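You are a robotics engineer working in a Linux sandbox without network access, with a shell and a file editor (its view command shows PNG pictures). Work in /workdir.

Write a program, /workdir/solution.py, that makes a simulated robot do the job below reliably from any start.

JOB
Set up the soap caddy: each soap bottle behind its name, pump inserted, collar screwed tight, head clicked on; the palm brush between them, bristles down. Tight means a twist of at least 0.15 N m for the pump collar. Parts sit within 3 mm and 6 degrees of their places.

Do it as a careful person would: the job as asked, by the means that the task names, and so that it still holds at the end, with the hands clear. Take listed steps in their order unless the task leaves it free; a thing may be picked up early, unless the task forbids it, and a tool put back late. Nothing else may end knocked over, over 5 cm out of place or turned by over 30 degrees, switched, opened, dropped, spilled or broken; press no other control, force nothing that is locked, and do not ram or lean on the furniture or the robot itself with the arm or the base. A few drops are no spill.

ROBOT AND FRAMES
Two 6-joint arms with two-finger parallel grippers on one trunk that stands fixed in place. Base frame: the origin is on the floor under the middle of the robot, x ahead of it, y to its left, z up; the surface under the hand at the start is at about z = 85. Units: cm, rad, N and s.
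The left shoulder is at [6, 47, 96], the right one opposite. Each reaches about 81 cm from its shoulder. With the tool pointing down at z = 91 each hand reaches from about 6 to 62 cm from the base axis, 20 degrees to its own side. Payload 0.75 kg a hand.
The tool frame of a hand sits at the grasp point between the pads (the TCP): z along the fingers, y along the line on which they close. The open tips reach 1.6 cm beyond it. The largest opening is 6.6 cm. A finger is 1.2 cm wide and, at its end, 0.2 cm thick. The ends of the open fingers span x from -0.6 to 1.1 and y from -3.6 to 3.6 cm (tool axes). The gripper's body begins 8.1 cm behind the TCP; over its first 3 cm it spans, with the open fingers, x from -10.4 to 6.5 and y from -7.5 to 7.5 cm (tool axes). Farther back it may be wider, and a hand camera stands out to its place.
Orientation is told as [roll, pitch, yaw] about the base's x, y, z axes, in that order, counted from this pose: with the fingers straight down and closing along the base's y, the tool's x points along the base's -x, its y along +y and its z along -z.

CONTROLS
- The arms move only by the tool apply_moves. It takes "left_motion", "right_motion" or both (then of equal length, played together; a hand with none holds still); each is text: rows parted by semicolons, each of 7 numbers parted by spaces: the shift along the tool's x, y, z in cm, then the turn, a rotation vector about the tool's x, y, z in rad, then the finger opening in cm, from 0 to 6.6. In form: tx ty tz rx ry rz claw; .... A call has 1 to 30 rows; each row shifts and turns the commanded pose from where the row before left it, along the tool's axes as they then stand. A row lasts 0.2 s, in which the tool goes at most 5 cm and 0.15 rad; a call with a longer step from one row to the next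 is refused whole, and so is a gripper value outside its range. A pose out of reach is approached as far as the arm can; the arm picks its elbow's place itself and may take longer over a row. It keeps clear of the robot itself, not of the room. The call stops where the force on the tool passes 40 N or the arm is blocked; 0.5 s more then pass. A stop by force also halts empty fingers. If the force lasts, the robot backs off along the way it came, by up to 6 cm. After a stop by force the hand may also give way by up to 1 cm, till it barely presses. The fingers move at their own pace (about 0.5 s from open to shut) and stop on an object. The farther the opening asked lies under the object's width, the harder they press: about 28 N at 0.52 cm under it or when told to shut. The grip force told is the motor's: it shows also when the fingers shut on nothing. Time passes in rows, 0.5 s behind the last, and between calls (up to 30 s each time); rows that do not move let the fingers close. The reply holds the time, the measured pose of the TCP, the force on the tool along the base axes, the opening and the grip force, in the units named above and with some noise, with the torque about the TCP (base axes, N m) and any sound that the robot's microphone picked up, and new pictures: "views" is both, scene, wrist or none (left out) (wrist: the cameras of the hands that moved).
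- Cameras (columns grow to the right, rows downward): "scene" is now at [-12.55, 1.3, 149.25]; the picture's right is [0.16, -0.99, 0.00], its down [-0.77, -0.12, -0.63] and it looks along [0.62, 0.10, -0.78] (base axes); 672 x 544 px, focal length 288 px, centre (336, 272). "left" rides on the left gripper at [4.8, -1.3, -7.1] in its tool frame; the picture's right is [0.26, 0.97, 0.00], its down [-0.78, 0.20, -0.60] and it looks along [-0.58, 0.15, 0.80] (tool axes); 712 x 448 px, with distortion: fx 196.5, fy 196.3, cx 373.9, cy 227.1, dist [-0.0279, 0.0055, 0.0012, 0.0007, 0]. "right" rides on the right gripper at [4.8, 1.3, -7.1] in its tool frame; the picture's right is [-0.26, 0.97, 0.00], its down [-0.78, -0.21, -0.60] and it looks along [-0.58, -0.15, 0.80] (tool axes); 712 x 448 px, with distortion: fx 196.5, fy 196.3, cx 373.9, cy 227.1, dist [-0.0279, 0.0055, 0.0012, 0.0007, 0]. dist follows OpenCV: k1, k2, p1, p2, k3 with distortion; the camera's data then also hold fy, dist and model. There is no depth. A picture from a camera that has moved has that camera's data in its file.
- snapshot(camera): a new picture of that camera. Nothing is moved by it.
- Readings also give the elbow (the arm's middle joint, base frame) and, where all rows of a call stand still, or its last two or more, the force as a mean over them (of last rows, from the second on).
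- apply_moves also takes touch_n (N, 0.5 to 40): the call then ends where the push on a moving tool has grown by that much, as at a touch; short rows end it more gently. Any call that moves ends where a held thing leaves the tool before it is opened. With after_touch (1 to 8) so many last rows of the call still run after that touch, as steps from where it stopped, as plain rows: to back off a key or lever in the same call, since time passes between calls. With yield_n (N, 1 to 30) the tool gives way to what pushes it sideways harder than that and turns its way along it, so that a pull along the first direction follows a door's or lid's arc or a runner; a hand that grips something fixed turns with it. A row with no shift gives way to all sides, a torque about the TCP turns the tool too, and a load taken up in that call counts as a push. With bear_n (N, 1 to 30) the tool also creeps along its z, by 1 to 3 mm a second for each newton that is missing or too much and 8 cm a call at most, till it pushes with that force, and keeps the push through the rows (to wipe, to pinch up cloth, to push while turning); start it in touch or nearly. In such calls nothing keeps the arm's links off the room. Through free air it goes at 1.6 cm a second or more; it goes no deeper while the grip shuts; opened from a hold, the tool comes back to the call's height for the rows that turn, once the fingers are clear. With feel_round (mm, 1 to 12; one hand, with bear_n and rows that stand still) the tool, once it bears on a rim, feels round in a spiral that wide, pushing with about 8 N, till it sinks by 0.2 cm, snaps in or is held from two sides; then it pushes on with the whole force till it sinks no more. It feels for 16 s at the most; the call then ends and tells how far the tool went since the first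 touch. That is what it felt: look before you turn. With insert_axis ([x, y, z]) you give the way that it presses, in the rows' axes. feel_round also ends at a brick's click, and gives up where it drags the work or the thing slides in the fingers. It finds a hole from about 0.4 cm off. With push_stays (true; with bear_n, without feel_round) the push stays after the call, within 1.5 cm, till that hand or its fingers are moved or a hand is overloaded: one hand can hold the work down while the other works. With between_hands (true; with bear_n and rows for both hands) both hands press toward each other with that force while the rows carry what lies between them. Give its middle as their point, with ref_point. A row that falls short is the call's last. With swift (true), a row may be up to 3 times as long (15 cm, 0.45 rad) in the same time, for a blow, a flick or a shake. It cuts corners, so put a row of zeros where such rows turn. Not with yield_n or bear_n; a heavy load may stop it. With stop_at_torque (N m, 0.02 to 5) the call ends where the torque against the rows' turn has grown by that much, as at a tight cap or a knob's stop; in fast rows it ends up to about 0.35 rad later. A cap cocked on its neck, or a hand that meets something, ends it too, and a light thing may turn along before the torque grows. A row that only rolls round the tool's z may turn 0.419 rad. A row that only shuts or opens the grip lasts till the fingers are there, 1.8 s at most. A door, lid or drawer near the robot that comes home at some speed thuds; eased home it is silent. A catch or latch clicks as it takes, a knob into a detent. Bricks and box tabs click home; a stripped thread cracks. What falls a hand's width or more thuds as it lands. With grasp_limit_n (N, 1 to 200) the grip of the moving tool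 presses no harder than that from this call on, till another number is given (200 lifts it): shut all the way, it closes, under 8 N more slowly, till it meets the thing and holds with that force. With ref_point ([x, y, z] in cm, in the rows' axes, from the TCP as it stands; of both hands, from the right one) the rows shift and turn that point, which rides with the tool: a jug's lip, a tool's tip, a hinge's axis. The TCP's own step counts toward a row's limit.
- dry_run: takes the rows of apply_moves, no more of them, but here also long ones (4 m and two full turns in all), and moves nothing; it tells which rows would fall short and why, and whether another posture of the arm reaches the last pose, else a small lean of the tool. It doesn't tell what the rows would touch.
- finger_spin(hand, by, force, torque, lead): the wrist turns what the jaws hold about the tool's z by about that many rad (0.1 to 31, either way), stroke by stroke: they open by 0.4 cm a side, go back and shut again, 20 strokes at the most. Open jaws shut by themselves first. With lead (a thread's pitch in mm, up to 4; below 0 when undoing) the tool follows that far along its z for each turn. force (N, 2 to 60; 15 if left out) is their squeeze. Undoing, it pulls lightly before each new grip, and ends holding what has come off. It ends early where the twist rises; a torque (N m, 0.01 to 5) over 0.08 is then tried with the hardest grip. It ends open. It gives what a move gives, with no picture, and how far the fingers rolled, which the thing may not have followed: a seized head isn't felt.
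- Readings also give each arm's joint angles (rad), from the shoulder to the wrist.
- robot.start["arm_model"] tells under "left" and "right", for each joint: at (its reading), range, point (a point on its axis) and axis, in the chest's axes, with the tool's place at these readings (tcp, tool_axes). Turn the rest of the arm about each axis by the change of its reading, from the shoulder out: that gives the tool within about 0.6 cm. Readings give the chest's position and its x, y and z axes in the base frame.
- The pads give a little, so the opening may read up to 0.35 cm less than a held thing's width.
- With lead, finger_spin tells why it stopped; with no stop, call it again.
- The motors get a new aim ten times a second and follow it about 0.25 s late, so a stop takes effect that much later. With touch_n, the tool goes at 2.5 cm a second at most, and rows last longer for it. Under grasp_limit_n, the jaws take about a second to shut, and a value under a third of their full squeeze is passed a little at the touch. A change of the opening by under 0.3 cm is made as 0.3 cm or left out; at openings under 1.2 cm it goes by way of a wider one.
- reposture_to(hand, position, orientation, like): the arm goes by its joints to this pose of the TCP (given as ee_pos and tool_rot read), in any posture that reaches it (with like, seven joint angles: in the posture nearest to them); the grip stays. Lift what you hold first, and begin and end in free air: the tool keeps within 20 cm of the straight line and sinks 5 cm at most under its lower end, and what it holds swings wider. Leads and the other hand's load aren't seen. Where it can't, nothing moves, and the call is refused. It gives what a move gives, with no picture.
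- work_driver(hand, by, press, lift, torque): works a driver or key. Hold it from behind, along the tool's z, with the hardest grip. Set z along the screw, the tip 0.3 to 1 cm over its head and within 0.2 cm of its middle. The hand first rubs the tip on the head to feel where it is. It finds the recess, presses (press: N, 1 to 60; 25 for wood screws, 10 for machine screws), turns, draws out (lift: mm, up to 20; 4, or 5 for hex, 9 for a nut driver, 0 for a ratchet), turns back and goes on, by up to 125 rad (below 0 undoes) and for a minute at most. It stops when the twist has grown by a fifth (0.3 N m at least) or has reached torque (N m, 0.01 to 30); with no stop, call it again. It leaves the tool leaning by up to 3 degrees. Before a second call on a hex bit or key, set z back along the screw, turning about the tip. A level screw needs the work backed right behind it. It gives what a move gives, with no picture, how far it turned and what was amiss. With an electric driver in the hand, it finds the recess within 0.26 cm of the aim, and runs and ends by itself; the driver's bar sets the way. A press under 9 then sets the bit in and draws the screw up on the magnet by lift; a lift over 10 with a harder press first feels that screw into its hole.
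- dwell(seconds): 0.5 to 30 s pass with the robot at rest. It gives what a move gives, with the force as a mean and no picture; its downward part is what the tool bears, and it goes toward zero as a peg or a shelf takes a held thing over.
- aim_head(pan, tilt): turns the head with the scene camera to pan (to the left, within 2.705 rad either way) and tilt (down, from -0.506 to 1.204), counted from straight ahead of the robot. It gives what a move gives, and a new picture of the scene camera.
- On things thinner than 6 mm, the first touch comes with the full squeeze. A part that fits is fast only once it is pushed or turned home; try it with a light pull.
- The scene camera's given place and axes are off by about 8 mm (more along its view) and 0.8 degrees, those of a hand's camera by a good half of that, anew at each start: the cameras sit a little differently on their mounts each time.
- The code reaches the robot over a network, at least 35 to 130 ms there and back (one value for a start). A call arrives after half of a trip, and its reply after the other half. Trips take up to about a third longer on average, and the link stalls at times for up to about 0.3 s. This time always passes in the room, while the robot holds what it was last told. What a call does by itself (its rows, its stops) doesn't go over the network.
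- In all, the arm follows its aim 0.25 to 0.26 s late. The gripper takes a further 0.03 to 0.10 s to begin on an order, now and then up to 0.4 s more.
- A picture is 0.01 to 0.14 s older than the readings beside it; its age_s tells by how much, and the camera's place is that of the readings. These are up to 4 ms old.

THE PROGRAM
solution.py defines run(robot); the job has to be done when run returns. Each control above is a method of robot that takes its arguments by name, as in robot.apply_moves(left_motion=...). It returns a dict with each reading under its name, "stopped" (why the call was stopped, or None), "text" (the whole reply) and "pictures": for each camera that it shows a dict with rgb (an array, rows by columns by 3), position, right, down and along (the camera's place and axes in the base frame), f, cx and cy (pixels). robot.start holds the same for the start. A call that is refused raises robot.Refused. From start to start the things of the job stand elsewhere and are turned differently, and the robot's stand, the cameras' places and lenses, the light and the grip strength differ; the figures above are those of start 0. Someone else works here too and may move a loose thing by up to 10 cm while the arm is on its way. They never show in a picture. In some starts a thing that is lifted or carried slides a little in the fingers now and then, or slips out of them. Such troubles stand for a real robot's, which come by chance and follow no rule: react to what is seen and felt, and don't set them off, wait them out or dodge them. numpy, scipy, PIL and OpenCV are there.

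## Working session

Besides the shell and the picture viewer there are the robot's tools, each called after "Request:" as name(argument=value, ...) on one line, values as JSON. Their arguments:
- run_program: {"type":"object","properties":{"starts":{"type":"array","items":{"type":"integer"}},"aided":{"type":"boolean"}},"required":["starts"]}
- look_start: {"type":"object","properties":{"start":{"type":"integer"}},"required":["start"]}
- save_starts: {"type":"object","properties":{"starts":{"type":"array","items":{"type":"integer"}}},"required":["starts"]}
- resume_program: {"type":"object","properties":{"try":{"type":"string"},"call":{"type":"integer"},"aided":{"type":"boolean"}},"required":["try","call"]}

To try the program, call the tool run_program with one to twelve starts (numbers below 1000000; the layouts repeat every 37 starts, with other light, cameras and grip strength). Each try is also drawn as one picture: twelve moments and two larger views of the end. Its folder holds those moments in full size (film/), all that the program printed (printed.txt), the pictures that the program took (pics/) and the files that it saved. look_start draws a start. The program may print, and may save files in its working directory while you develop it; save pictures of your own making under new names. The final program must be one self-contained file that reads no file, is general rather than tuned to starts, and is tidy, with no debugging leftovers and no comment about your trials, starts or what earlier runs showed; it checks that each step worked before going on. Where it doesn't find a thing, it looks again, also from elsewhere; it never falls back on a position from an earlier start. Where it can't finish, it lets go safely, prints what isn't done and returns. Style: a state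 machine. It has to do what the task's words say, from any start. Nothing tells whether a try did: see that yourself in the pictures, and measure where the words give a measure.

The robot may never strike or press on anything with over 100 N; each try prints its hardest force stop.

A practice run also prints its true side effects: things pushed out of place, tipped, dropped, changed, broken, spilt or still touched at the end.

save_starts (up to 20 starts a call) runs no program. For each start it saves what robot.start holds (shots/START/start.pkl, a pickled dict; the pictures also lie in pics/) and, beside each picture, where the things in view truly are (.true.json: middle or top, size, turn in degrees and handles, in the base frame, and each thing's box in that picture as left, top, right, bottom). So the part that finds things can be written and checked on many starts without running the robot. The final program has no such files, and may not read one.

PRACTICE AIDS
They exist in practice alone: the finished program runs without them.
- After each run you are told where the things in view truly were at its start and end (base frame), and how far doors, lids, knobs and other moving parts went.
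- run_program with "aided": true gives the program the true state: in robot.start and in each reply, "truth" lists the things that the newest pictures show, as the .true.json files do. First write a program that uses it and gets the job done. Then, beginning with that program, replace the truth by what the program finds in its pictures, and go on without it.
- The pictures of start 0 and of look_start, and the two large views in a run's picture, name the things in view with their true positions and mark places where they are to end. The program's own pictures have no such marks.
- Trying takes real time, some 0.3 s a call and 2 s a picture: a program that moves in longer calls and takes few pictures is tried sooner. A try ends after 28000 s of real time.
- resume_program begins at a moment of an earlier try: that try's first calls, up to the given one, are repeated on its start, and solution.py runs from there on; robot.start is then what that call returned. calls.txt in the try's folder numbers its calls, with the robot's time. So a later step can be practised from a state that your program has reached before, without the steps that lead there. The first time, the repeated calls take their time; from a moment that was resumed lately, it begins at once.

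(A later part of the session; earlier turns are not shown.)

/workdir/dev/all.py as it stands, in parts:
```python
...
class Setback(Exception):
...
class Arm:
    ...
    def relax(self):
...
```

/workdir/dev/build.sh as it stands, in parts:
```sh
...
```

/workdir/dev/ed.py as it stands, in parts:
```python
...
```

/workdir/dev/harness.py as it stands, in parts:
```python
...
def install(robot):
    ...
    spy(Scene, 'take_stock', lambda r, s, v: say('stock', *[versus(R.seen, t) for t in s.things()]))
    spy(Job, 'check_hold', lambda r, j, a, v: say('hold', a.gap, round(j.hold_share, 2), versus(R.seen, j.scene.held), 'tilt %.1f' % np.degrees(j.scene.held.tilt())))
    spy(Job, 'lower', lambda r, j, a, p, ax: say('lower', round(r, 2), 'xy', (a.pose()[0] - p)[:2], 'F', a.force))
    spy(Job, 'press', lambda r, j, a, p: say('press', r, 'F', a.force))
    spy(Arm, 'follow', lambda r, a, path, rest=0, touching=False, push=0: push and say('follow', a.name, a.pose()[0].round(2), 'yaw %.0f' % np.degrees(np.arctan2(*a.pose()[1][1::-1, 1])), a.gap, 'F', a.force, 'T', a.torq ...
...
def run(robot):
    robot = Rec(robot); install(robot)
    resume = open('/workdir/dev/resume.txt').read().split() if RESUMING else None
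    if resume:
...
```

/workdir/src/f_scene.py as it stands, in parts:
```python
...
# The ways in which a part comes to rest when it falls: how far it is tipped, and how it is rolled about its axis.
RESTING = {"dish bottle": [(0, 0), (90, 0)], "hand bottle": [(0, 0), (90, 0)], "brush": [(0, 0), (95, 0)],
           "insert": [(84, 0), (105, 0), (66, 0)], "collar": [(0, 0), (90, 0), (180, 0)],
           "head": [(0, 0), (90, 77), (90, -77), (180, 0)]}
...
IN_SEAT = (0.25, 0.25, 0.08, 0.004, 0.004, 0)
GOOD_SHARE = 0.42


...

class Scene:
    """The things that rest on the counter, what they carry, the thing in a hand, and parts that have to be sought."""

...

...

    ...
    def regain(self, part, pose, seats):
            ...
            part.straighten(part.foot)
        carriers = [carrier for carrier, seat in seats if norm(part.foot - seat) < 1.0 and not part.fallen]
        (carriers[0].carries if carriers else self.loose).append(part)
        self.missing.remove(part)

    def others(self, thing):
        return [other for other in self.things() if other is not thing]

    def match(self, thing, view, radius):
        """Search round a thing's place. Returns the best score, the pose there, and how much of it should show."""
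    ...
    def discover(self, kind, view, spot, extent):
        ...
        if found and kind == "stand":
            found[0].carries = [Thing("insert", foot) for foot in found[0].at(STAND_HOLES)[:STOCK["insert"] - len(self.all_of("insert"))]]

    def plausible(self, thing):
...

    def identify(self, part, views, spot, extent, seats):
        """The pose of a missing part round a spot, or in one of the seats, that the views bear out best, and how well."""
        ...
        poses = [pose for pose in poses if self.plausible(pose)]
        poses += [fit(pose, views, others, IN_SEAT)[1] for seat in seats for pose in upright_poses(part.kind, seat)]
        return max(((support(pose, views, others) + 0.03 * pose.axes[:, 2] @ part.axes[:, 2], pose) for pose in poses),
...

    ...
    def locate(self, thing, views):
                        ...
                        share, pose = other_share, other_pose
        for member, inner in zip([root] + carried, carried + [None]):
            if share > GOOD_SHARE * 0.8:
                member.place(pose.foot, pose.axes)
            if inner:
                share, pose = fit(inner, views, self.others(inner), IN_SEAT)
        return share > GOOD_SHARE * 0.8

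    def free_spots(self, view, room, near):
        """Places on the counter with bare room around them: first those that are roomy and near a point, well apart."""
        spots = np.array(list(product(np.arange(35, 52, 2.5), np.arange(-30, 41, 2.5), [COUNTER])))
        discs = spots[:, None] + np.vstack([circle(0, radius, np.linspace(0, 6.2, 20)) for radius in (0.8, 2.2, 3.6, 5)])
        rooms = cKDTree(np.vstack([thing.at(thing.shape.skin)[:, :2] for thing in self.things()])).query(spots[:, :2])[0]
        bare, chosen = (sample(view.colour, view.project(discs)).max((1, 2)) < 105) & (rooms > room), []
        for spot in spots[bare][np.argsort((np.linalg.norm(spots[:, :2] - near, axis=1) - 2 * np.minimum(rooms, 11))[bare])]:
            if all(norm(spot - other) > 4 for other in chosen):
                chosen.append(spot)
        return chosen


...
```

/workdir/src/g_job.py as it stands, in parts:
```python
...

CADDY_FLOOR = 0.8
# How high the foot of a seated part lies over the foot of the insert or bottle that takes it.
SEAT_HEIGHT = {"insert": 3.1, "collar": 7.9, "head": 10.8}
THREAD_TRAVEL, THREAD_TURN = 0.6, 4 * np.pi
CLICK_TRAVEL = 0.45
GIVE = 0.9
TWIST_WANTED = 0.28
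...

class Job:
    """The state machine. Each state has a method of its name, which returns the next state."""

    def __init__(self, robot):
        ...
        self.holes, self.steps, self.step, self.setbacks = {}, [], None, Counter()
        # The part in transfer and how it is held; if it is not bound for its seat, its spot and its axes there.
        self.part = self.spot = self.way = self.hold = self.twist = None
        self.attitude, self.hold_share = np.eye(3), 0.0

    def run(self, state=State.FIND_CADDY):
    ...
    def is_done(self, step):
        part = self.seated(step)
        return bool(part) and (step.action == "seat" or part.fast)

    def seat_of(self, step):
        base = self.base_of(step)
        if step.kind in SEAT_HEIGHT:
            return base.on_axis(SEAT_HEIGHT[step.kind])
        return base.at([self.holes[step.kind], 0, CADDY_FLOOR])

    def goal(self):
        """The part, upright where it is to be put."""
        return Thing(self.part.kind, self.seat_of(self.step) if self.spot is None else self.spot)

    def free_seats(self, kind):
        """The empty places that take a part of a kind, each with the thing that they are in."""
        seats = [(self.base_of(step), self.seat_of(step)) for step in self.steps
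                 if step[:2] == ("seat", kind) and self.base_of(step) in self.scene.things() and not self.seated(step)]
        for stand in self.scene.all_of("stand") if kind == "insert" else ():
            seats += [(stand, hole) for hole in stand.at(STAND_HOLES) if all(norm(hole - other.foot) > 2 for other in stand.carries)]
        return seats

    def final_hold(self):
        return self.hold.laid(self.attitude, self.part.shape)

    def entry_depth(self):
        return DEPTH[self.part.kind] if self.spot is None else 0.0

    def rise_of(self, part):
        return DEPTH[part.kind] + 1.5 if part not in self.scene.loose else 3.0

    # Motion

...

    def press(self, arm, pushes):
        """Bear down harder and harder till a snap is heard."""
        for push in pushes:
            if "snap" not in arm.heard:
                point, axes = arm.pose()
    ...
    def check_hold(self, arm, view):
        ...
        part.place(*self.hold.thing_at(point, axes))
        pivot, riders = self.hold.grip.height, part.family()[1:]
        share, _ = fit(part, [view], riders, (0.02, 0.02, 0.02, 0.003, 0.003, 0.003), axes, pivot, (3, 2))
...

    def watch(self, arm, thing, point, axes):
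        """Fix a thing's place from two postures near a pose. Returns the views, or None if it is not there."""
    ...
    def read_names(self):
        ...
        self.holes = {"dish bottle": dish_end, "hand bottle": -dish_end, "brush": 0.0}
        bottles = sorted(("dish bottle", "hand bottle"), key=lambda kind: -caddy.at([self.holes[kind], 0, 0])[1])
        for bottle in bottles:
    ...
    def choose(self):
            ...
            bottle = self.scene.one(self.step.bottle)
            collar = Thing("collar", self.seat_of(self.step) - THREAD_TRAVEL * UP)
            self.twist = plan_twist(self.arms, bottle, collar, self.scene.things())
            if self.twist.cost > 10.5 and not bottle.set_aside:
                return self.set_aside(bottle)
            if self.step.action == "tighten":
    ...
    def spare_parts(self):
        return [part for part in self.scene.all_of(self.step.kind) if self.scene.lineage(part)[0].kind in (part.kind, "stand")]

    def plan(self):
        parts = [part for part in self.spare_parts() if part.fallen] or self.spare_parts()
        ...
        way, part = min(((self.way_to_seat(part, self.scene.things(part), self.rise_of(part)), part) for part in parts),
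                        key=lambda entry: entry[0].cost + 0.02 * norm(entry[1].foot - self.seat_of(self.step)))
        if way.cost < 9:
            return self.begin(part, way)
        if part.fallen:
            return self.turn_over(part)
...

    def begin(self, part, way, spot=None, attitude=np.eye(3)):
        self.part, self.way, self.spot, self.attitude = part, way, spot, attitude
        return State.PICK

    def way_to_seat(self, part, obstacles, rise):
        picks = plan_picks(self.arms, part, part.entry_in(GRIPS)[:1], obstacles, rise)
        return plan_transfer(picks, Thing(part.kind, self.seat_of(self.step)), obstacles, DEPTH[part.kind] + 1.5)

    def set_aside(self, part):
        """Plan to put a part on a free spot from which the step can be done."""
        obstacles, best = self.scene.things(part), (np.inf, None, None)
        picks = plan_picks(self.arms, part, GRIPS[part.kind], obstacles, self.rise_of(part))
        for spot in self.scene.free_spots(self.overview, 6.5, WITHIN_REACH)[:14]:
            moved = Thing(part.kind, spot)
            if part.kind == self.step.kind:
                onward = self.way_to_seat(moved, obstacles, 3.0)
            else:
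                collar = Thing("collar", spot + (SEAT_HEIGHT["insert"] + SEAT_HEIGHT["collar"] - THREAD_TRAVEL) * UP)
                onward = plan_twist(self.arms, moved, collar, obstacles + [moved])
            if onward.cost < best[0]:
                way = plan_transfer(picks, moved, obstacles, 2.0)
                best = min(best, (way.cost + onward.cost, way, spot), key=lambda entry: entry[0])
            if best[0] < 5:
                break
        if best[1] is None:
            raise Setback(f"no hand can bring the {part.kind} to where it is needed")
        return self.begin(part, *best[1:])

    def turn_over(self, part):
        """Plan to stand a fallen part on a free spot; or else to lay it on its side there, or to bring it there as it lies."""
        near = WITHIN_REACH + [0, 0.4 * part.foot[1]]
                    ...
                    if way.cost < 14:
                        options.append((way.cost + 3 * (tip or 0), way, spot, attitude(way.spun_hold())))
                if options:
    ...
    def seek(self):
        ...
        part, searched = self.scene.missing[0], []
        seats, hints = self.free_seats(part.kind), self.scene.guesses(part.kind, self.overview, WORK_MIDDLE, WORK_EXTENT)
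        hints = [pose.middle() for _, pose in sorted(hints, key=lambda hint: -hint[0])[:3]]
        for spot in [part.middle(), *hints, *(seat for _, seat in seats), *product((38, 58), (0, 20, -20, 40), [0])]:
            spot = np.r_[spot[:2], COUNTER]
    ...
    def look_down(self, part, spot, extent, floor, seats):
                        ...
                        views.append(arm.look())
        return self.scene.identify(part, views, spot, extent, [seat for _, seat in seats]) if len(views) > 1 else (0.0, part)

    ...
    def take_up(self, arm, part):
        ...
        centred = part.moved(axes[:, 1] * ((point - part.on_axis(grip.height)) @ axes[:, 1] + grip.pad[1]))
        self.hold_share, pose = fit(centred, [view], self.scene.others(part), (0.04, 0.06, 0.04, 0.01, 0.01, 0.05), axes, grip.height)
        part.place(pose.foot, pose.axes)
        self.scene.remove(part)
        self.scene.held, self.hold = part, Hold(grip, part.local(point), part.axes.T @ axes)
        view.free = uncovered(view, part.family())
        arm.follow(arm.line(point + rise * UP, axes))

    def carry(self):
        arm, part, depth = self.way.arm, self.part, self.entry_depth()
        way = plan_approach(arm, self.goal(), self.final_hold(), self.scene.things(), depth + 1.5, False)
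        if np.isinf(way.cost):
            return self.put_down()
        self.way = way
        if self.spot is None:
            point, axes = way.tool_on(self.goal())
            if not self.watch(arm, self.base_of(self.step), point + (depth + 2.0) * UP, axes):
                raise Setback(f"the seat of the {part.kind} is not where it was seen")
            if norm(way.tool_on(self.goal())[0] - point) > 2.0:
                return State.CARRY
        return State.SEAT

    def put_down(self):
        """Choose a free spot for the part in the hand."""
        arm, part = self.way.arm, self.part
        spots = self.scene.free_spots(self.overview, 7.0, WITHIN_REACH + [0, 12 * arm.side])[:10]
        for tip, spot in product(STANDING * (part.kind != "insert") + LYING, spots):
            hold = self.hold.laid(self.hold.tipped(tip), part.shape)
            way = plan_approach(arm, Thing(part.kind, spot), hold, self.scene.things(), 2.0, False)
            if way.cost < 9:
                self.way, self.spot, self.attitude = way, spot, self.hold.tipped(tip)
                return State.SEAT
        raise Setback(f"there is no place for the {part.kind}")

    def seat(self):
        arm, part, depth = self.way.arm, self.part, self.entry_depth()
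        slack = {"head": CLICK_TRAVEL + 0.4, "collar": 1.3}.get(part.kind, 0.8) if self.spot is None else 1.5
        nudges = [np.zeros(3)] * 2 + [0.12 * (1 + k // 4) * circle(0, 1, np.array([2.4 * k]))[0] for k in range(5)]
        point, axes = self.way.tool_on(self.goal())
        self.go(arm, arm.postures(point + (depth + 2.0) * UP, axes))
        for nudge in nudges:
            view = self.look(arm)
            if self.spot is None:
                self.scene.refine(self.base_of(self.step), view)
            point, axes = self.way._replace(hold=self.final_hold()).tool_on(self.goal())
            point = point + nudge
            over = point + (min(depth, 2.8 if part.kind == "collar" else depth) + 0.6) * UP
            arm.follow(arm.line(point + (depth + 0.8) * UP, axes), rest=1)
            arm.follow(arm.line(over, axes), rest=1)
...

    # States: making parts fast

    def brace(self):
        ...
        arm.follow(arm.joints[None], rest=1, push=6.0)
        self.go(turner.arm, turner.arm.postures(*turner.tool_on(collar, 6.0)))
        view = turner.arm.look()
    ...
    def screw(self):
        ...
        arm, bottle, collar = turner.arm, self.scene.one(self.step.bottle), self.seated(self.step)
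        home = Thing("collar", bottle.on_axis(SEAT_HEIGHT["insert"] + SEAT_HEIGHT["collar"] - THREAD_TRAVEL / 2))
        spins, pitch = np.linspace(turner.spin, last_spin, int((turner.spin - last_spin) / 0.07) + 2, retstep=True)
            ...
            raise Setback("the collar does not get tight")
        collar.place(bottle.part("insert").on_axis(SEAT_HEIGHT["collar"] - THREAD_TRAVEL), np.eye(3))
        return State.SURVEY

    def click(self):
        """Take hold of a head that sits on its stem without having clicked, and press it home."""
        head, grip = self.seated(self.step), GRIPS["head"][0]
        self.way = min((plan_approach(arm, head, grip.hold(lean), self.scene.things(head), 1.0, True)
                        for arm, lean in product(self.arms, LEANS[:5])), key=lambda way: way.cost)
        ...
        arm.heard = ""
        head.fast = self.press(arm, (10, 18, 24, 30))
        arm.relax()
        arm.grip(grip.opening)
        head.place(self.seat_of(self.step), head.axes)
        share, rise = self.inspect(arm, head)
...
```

```bash
cd /workdir && cat > /tmp/p2.py <<'E'
import sys; sys.path.insert(0,'/workdir/dev')
from ed import *
F,G,P='f_scene.py','g_job.py','e_plan.py'
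sub(F,('"brush": [(0, 0), (95, 0)],\n','"brush": [(0, 0), (95, 0), (180, 0)],\n'),
('''class Scene:
''','''class Place(NamedTuple):
    """Where a part's foot goes: a point of the thing that takes it, or a spot on the counter with the part's axes there."""
    base: Thing
    point: np.ndarray
    attitude: np.ndarray = np.eye(3)

    def foot(self):
        return self.base.at(self.point) if self.base else self.point


class Scene:
'''),
('''        carriers = [carrier for carrier, seat in seats if norm(part.foot - seat) < 1.0 and not part.fallen]
        (carriers[0].carries if carriers else self.loose).append(part)
        self.missing.remove(part)
''','''        self.missing.remove(part)
        for seat in seats:
            if norm(part.foot - seat.foot()) < 1.0 and not part.fallen:
                return seat.base.take(part, seat.point)
        self.loose.append(part)
'''),
('''            found[0].carries = [Thing("insert", foot) for foot in found[0].at(STAND_HOLES)[:STOCK["insert"] - len(self.all_of("insert"))]]
''','''            for hole in STAND_HOLES[:STOCK["insert"] - len(self.all_of("insert"))]:
                found[0].take(Thing("insert", hole), hole)
'''),
("for pose in upright_poses(part.kind, seat)]","for pose in upright_poses(part.kind, seat.foot())]"),
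('''        for member, inner in zip([root] + carried, carried + [None]):
            if share > GOOD_SHARE * 0.8:
                member.place(pose.foot, pose.axes)
            if inner:
                share, pose = fit(inner, views, self.others(inner), IN_SEAT)
''','''        for member, inner in zip([root] + carried, carried + [None]):
            if share > GOOD_SHARE * 0.8:
                member.place(pose.foot, pose.axes)
            if inner:
                share, pose = max((fit(inner, views, self.others(inner), IN_SEAT, reaches=(first, 6, 4, 3, 2, 2)) for first in (6, 14)),
                                  key=lambda result: result[0])
'''),
('''    def free_spots(self, view, room, near):
        """Places on the counter with bare room around them: first those that are roomy and near a point, well apart."""
        spots = np.array(list(product(np.arange(35, 52, 2.5), np.arange(-30, 41, 2.5), [COUNTER])))
        discs = spots[:, None] + np.vstack([circle(0, radius, np.linspace(0, 6.2, 20)) for radius in (0.8, 2.2, 3.6, 5)])
''','''    def free_spots(self, view, room, near):
        """Spots on the counter with bare room around them: first those that are roomy and near a point, well apart."""
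        spots = np.array(list(product(np.arange(33, 56, 1.5), np.arange(-30, 41, 1.5), [COUNTER])))
        discs = spots[:, None] + np.vstack([circle(0, radius, np.linspace(0, 6.2, 20)) for radius in np.linspace(0.8, room, 4)])
'''),
('''        for spot in spots[bare][np.argsort((np.linalg.norm(spots[:, :2] - near, axis=1) - 2 * np.minimum(rooms, 11))[bare])]:
            if all(norm(spot - other) > 4 for other in chosen):
''','''        for spot in spots[bare][np.argsort((np.linalg.norm(spots[:, :2] - near, axis=1) - 4 * np.minimum(rooms, 10))[bare])]:
            if all(norm(spot - other) > 4 for other in chosen):
'''))
sub(G,('CLICK_TRAVEL = 0.45\n','CLICK_TRAVEL = 0.6\nCLICK_PUSHES = (15, 20, 25, 30, 35)\n'),
('''        # The part in transfer and how it is held; if it is not bound for its seat, its spot and its axes there.
        self.part = self.spot = self.way = self.hold = self.twist = None
        self.attitude, self.hold_share = np.eye(3), 0.0
''','''        # The part in transfer, its place, the way to either, its hold, and its likeness while that hold is known.
        self.part = self.place = self.way = self.hold = self.likeness = self.twist = None
'''),
('''        return bool(part) and (step.action == "seat" or part.fast)
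''','''        return bool(part) and not part.set_aside and (step.action == "seat" or part.fast)
'''))
cut(G,'    def seat_of(self, step):','    def rise_of(self, part):','''    def seat_of(self, step):
        if step.kind in SEAT_HEIGHT:
            return Place(self.base_of(step), SEAT_HEIGHT[step.kind] * UP)
        return Place(self.base_of(step), np.array([self.holes[step.kind], 0, CADDY_FLOOR]))

    def goal(self):
        """The part, upright where it is to be put."""
        return Thing(self.part.kind, self.place.foot())

    def free_seats(self, kinds):
        """The empty places that take parts of these kinds."""
        seats = [self.seat_of(step) for step in self.steps if step.action == "seat" and step.kind in kinds]
        seats += [Place(stand, hole) for stand in self.scene.all_of("stand") for hole in STAND_HOLES if "insert" in kinds]
        return [seat for seat in seats if seat.base in self.scene.things()
                and all(norm(seat.point - part.seat) > 1.5 for part in seat.base.carries)]

    def final_hold(self):
        """The hold as seen from the part's place. If it is not known, the fingers go down to just over the counter."""
        if not self.likeness:
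            return Hold(self.hold.grip, 2.8 * UP, leaning(0, 0.5))
        return self.hold.laid(self.place.attitude, self.part.shape)

    def entry_depth(self):
        if not self.likeness:
            return self.part.shape.height
        return DEPTH[self.part.kind] if self.place.base else 0.0

''')
sub(G,('''    def press(self, arm, pushes):
        """Bear down harder and harder till a snap is heard."""
        for push in pushes:
''','''    def press(self, arm):
        """Bear down harder and harder till a snap is heard."""
        for push in CLICK_PUSHES:
'''))
cut(G,'        pivot, riders = self.hold.grip.height','    def watch(self','''        if not self.likeness:
            return
        pivot, held = self.hold.grip.height, self.likeness
        frame = np.c_[cross(axes[:, 1], UP), axes[:, 1], UP]
        held.place(part.foot, part.axes)
        results = [(fit(held, [view], (), np.zeros(6), reaches=(2,))[0] + 0.18, held)]
        for sunk, swing in product((0.0, 0.4, 0.9), (0.0, -0.15, 0.15)) if results[0][0] < 1 else ():
            start = held.moved(-sunk * UP, turn(swing * axes[:, 1]), pivot)
            share, pose = fit(start, [view], (), IN_FINGERS, frame, pivot, (9, 6, 4, 3, 2, 2))
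            results.append((share - 0.6 * norm(turn_vector(pose.axes @ held.axes.T)), pose))
        share, pose = max(results, key=lambda result: result[0])
        if share < 0.45 or abs(arm.gap - self.hold.grip.width) > 0.7:
            self.likeness = None
            raise Setback(f"the {part.kind} has slid far in the fingers")
        part.place(pose.foot, pose.axes)
        self.hold = Hold(self.hold.grip, part.local(point), part.axes.T @ axes)

''')
sub(F,('GOOD_SHARE = 0.42\n','IN_FINGERS = (0.1, 0.03, 0.25, 0.02, 0.1, 0.04)\nGOOD_SHARE = 0.42\n'))
sub(G,('''            collar = Thing("collar", self.seat_of(self.step) - THREAD_TRAVEL * UP)
            self.twist = plan_twist(self.arms, bottle, collar, self.scene.things())
            if self.twist.cost > 10.5 and not bottle.set_aside:
''','''            self.twist = plan_twist(self.arms, bottle, collar_on(bottle), self.scene.things())
            if self.twist.cost > (50 if bottle.set_aside else 10.5):
'''),
('''class Job:
''','''def collar_on(bottle, share=1.0):
    """A collar that is screwed on to a bottle by a share of its thread."""
    return Thing("collar", bottle.foot + (SEAT_HEIGHT["insert"] + SEAT_HEIGHT["collar"] - share * THREAD_TRAVEL) * UP)


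class Job:
'''),
('''        return [part for part in self.scene.all_of(self.step.kind) if self.scene.lineage(part)[0].kind in (part.kind, "stand")]
''','''        return [part for part in self.scene.all_of(self.step.kind)
                if part.set_aside or self.scene.lineage(part)[0].kind in (part.kind, "stand")]
'''),
('''norm(entry[1].foot - self.seat_of(self.step)))
        if way.cost < 9:
            return self.begin(part, way)
''','''norm(entry[1].foot - self.seat_of(self.step).foot()))
        if way.cost < 9:
            return self.begin(part, way, self.seat_of(self.step))
'''),
('''    def begin(self, part, way, spot=None, attitude=np.eye(3)):
        self.part, self.way, self.spot, self.attitude = part, way, spot, attitude
''','''    def begin(self, part, way, place):
        self.part, self.way, self.place = part, way, place
'''),
("Thing(part.kind, self.seat_of(self.step)), obstacles, DEPTH","Thing(part.kind, self.seat_of(self.step).foot()), obstacles, DEPTH"))
cut(G,'    def set_aside(self, part):','    def turn_over(self','''    def set_aside(self, part):
        """Plan to put a part on a free spot, or a bottle into the other hole, from where the step can be done."""
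        obstacles, best = self.scene.things(part), (np.inf, None, None)
        picks = plan_picks(self.arms, part, GRIPS[part.kind], obstacles, self.rise_of(part))
        places = self.free_seats(BOTTLES) if part.kind in BOTTLES and part.kind != self.step.kind else []
        places += [Place(None, spot) for spot in self.scene.free_spots(self.overview, 4.5, WITHIN_REACH)[:20]]
        for place in places:
            moved = Thing(part.kind, place.foot())
            if part.kind == self.step.kind:
                onward = self.way_to_seat(moved, obstacles, 3.0)
            else:
                onward = plan_twist(self.arms, moved, collar_on(moved), obstacles + [moved])
            if onward.cost < best[0]:
                way = plan_transfer(picks, moved, obstacles, DEPTH[part.kind] + 1.5 if place.base else 2.0)
                best = min(best, (way.cost + onward.cost, way, place), key=lambda entry: entry[0])
            if best[0] < 6:
                break
        if best[1] is None:
            raise Setback(f"no hand can bring the {part.kind} to where it is needed")
        return self.begin(part, *best[1:])

''')
sub(G,('options.append((way.cost + 3 * (tip or 0), way, spot, attitude(way.spun_hold())))','options.append((way.cost + 3 * (tip or 0), way, Place(None, spot, attitude(way.spun_hold()))))'),
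('self.free_seats(part.kind), self','self.free_seats([part.kind]), self'),
('*(seat for _, seat in seats)','*(seat.foot() for seat in seats)'),
('extent, [seat for _, seat in seats])','extent, seats)'),
('CADDY_FLOOR = 0.8\n','BOTTLES = ("dish bottle", "hand bottle")\nCADDY_FLOOR = 0.8\n'),
('sorted(("dish bottle", "hand bottle"), key','sorted(BOTTLES, key'),
('''        self.hold_share, pose = fit(centred, [view], self.scene.others(part), (0.04, 0.06, 0.04, 0.01, 0.01, 0.05), axes, grip.height)
''','''        _, pose = fit(centred, [view], self.scene.others(part), (0.04, 0.06, 0.04, 0.01, 0.01, 0.05), axes, grip.height)
'''),
('''        view.free = uncovered(view, part.family())
        arm.follow''','''        self.likeness = traced(part, view)
        arm.follow'''))
cut(G,'    def carry(self):','    # States: making parts fast','''    def carry(self):
        arm, part, depth = self.way.arm, self.part, self.entry_depth()
        way = plan_approach(arm, self.goal(), self.final_hold(), self.scene.things(), depth + 1.5, False)
        if np.isinf(way.cost) or not self.likeness:
            return self.put_down()
        self.way = way
        if self.place.base:
            point, axes = way.tool_on(self.goal())
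            if not self.watch(arm, self.place.base, point + (depth + 2.0) * UP, axes):
                raise Setback(f"the seat of the {part.kind} is not where it was seen")
            if norm(way.tool_on(self.goal())[0] - point) > 2.0:
                return State.CARRY
        return State.SEAT

    def put_down(self):
        """Choose a free spot for the part in the hand."""
        arm, part = self.way.arm, self.part
        spots = self.scene.free_spots(self.overview, part.shape.radius + 2.0, WITHIN_REACH + [0, 12 * arm.side])[:20]
        for most, tip, spot in product((5, 14), STANDING * (part.kind != "insert") + LYING, spots):
            self.place = Place(None, spot, self.hold.tipped(tip))
            way = plan_approach(arm, self.goal(), self.final_hold(), self.scene.things(), self.entry_depth() + 2.0, False)
            if way.cost < most + 9 * (tip == 0):
                self.way = way
                return State.SEAT
        raise Setback(f"there is no place for the {part.kind}")

    def seat(self):
        arm, part, base, depth = self.way.arm, self.part, self.place.base, self.entry_depth()
        slack = {"head": 1.15, "collar": 1.3}.get(part.kind, 0.8) if base else 1.5 + depth
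        nudges = [np.zeros(3)] * 2 + [0.12 * (1 + k // 4) * circle(0, 1, np.array([2.4 * k]))[0] for k in range(5)]
        point, axes = self.way.tool_on(self.goal())
        self.go(arm, arm.postures(point + (depth + 2.0) * UP, axes))
        for nudge in nudges:
            view = self.look(arm)
            if base:
                self.scene.refine(base, view)
            point, axes = self.way._replace(hold=self.final_hold()).tool_on(self.goal())
            point = point + nudge
            over = point + (min(depth, 2.8 if part.kind == "collar" else depth) + 0.6) * UP
            arm.follow(arm.line(point + (depth + 0.8) * UP, axes), rest=1)
            arm.follow(arm.line(over, axes), rest=1)
            arm.settle(over, axes, 0.07 if part.kind in ("collar", "head") else 0.13, 0.35, 6)
            arm.heard = ""
            if self.lower(arm, point, axes) < slack:
                part.fast = bool(base) and part.kind == "head" and self.press(arm)
                return State.LET_GO
            arm.relax()
            arm.follow(arm.line(point + (depth + 1.5) * UP, axes))
        if not base:
            raise Setback(f"the {part.kind} cannot be put down")
        self.setbacks[self.step] += 1
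        return self.put_down()

    def let_go(self):
        arm, part, (base, point, attitude) = self.way.arm, self.part, self.place
        arm.relax()
        part.place(*self.hold.thing_at(*arm.pose()))
        arm.grip(self.hold.grip.opening)
        part.set_aside = part.kind != self.step.kind
        if not base and (part.fallen or attitude[2, 2] < 1 or not self.likeness):
            self.setbacks[self.step] += 1
            self.scene.lose(part)
            self.back_away(arm, self.way.away, BACK_OFF)
            return State.SURVEY
        self.scene.held = None
        if base:
            base.take(part, point)
        else:
            part.straighten(point)
            self.scene.loose.append(part)
        share, rise = self.inspect(arm, part)
        if base and (share < 0.2 or rise > 1.3):
            self.scene.lose(part)
            raise Setback(f"the {part.kind} does not sit in its place")
        return State.SURVEY

    def inspect(self, arm, part):
        """Draw the hand back from a part. Returns how well the part shows, and how far it stands above its place."""
        self.back_away(arm, self.way.away, 3.0)
        view, others = arm.look(), self.scene.others(part)
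        share, pose = max((fit(part.moved(rise * UP), [view], others, (0.15, 0.15, 0.2, 0.02, 0.02, 0.05)) for rise in (0, 0.6, 1.5)),
                          key=lambda result: result[0] - 0.1 * abs(result[1].foot[2] - part.foot[2]))
        self.back_away(arm, self.way.away, BACK_OFF - 3.0)
        return share, pose.foot[2] - part.foot[2]

''')
sub(G,('''        collar = Thing("collar", self.seat_of(self.step) - THREAD_TRAVEL * UP)
        planned''','''        planned'''),
("*turner.tool_on(collar, 6.0)","*turner.tool_on(collar_on(bottle), 6.0)"),
('''home = Thing("collar", bottle.on_axis(SEAT_HEIGHT["insert"] + SEAT_HEIGHT["collar"] - THREAD_TRAVEL / 2))''','home = collar_on(bottle, 0.5)'),
('''        collar.place(bottle.part("insert").on_axis(SEAT_HEIGHT["collar"] - THREAD_TRAVEL), np.eye(3))
''','''        bottle.part("insert").take(collar, (SEAT_HEIGHT["collar"] - THREAD_TRAVEL) * UP)
'''),
('''        head, grip = self.seated(self.step), GRIPS["head"][0]
''','''        head, grip, (insert, seat, _) = self.seated(self.step), GRIPS["head"][0], self.seat_of(self.step)
        insert.take(head, seat + CLICK_TRAVEL * UP)
'''),
('self.press(arm, (10, 18, 24, 30))','self.press(arm)'),
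('        head.place(self.seat_of(self.step), head.axes)\n','        insert.take(head, seat)\n'))
E
python3 /tmp/p2.py && grep -n 'self\.spot\|attitude\|hold_share\|seat_of' src/g_job.py; sed -i "s/round(j.hold_share, 2)/bool(j.likeness)/; s/lambda r, j, a, p: say('press'/lambda r, j, a: say('press'/" dev/harness.py; bash dev/build.sh
```

```text
92:    def seat_of(self, step):
103:        seats = [self.seat_of(step) for step in self.steps if step.action == "seat" and step.kind in kinds]
112:        return self.hold.laid(self.place.attitude, self.part.shape)
336:                        key=lambda entry: entry[0].cost + 0.02 * norm(entry[1].foot - self.seat_of(self.step).foot()))
338:            return self.begin(part, way, self.seat_of(self.step))
349:        return plan_transfer(picks, Thing(part.kind, self.seat_of(self.step).foot()), obstacles, DEPTH[part.kind] + 1.5)
382:                    attitude = (lambda hold: part.axes) if tip is None else partial(Hold.tipped, angle=tip)
383:                    way = plan_transfer(picks, Thing(part.kind, spot), others, 2.0, lambda hold: hold.laid(attitude(hold), part.shape))
385:                        options.append((way.cost + 3 * (tip or 0), way, Place(None, spot, attitude(way.spun_hold()))))
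535:        arm, part, (base, point, attitude) = self.way.arm, self.part, self.place
540:        if not base and (part.fallen or attitude[2, 2] < 1 or not self.likeness):
637:        head, grip, (insert, seat, _) = self.seated(self.step), GRIPS["head"][0], self.seat_of(self.step)
```

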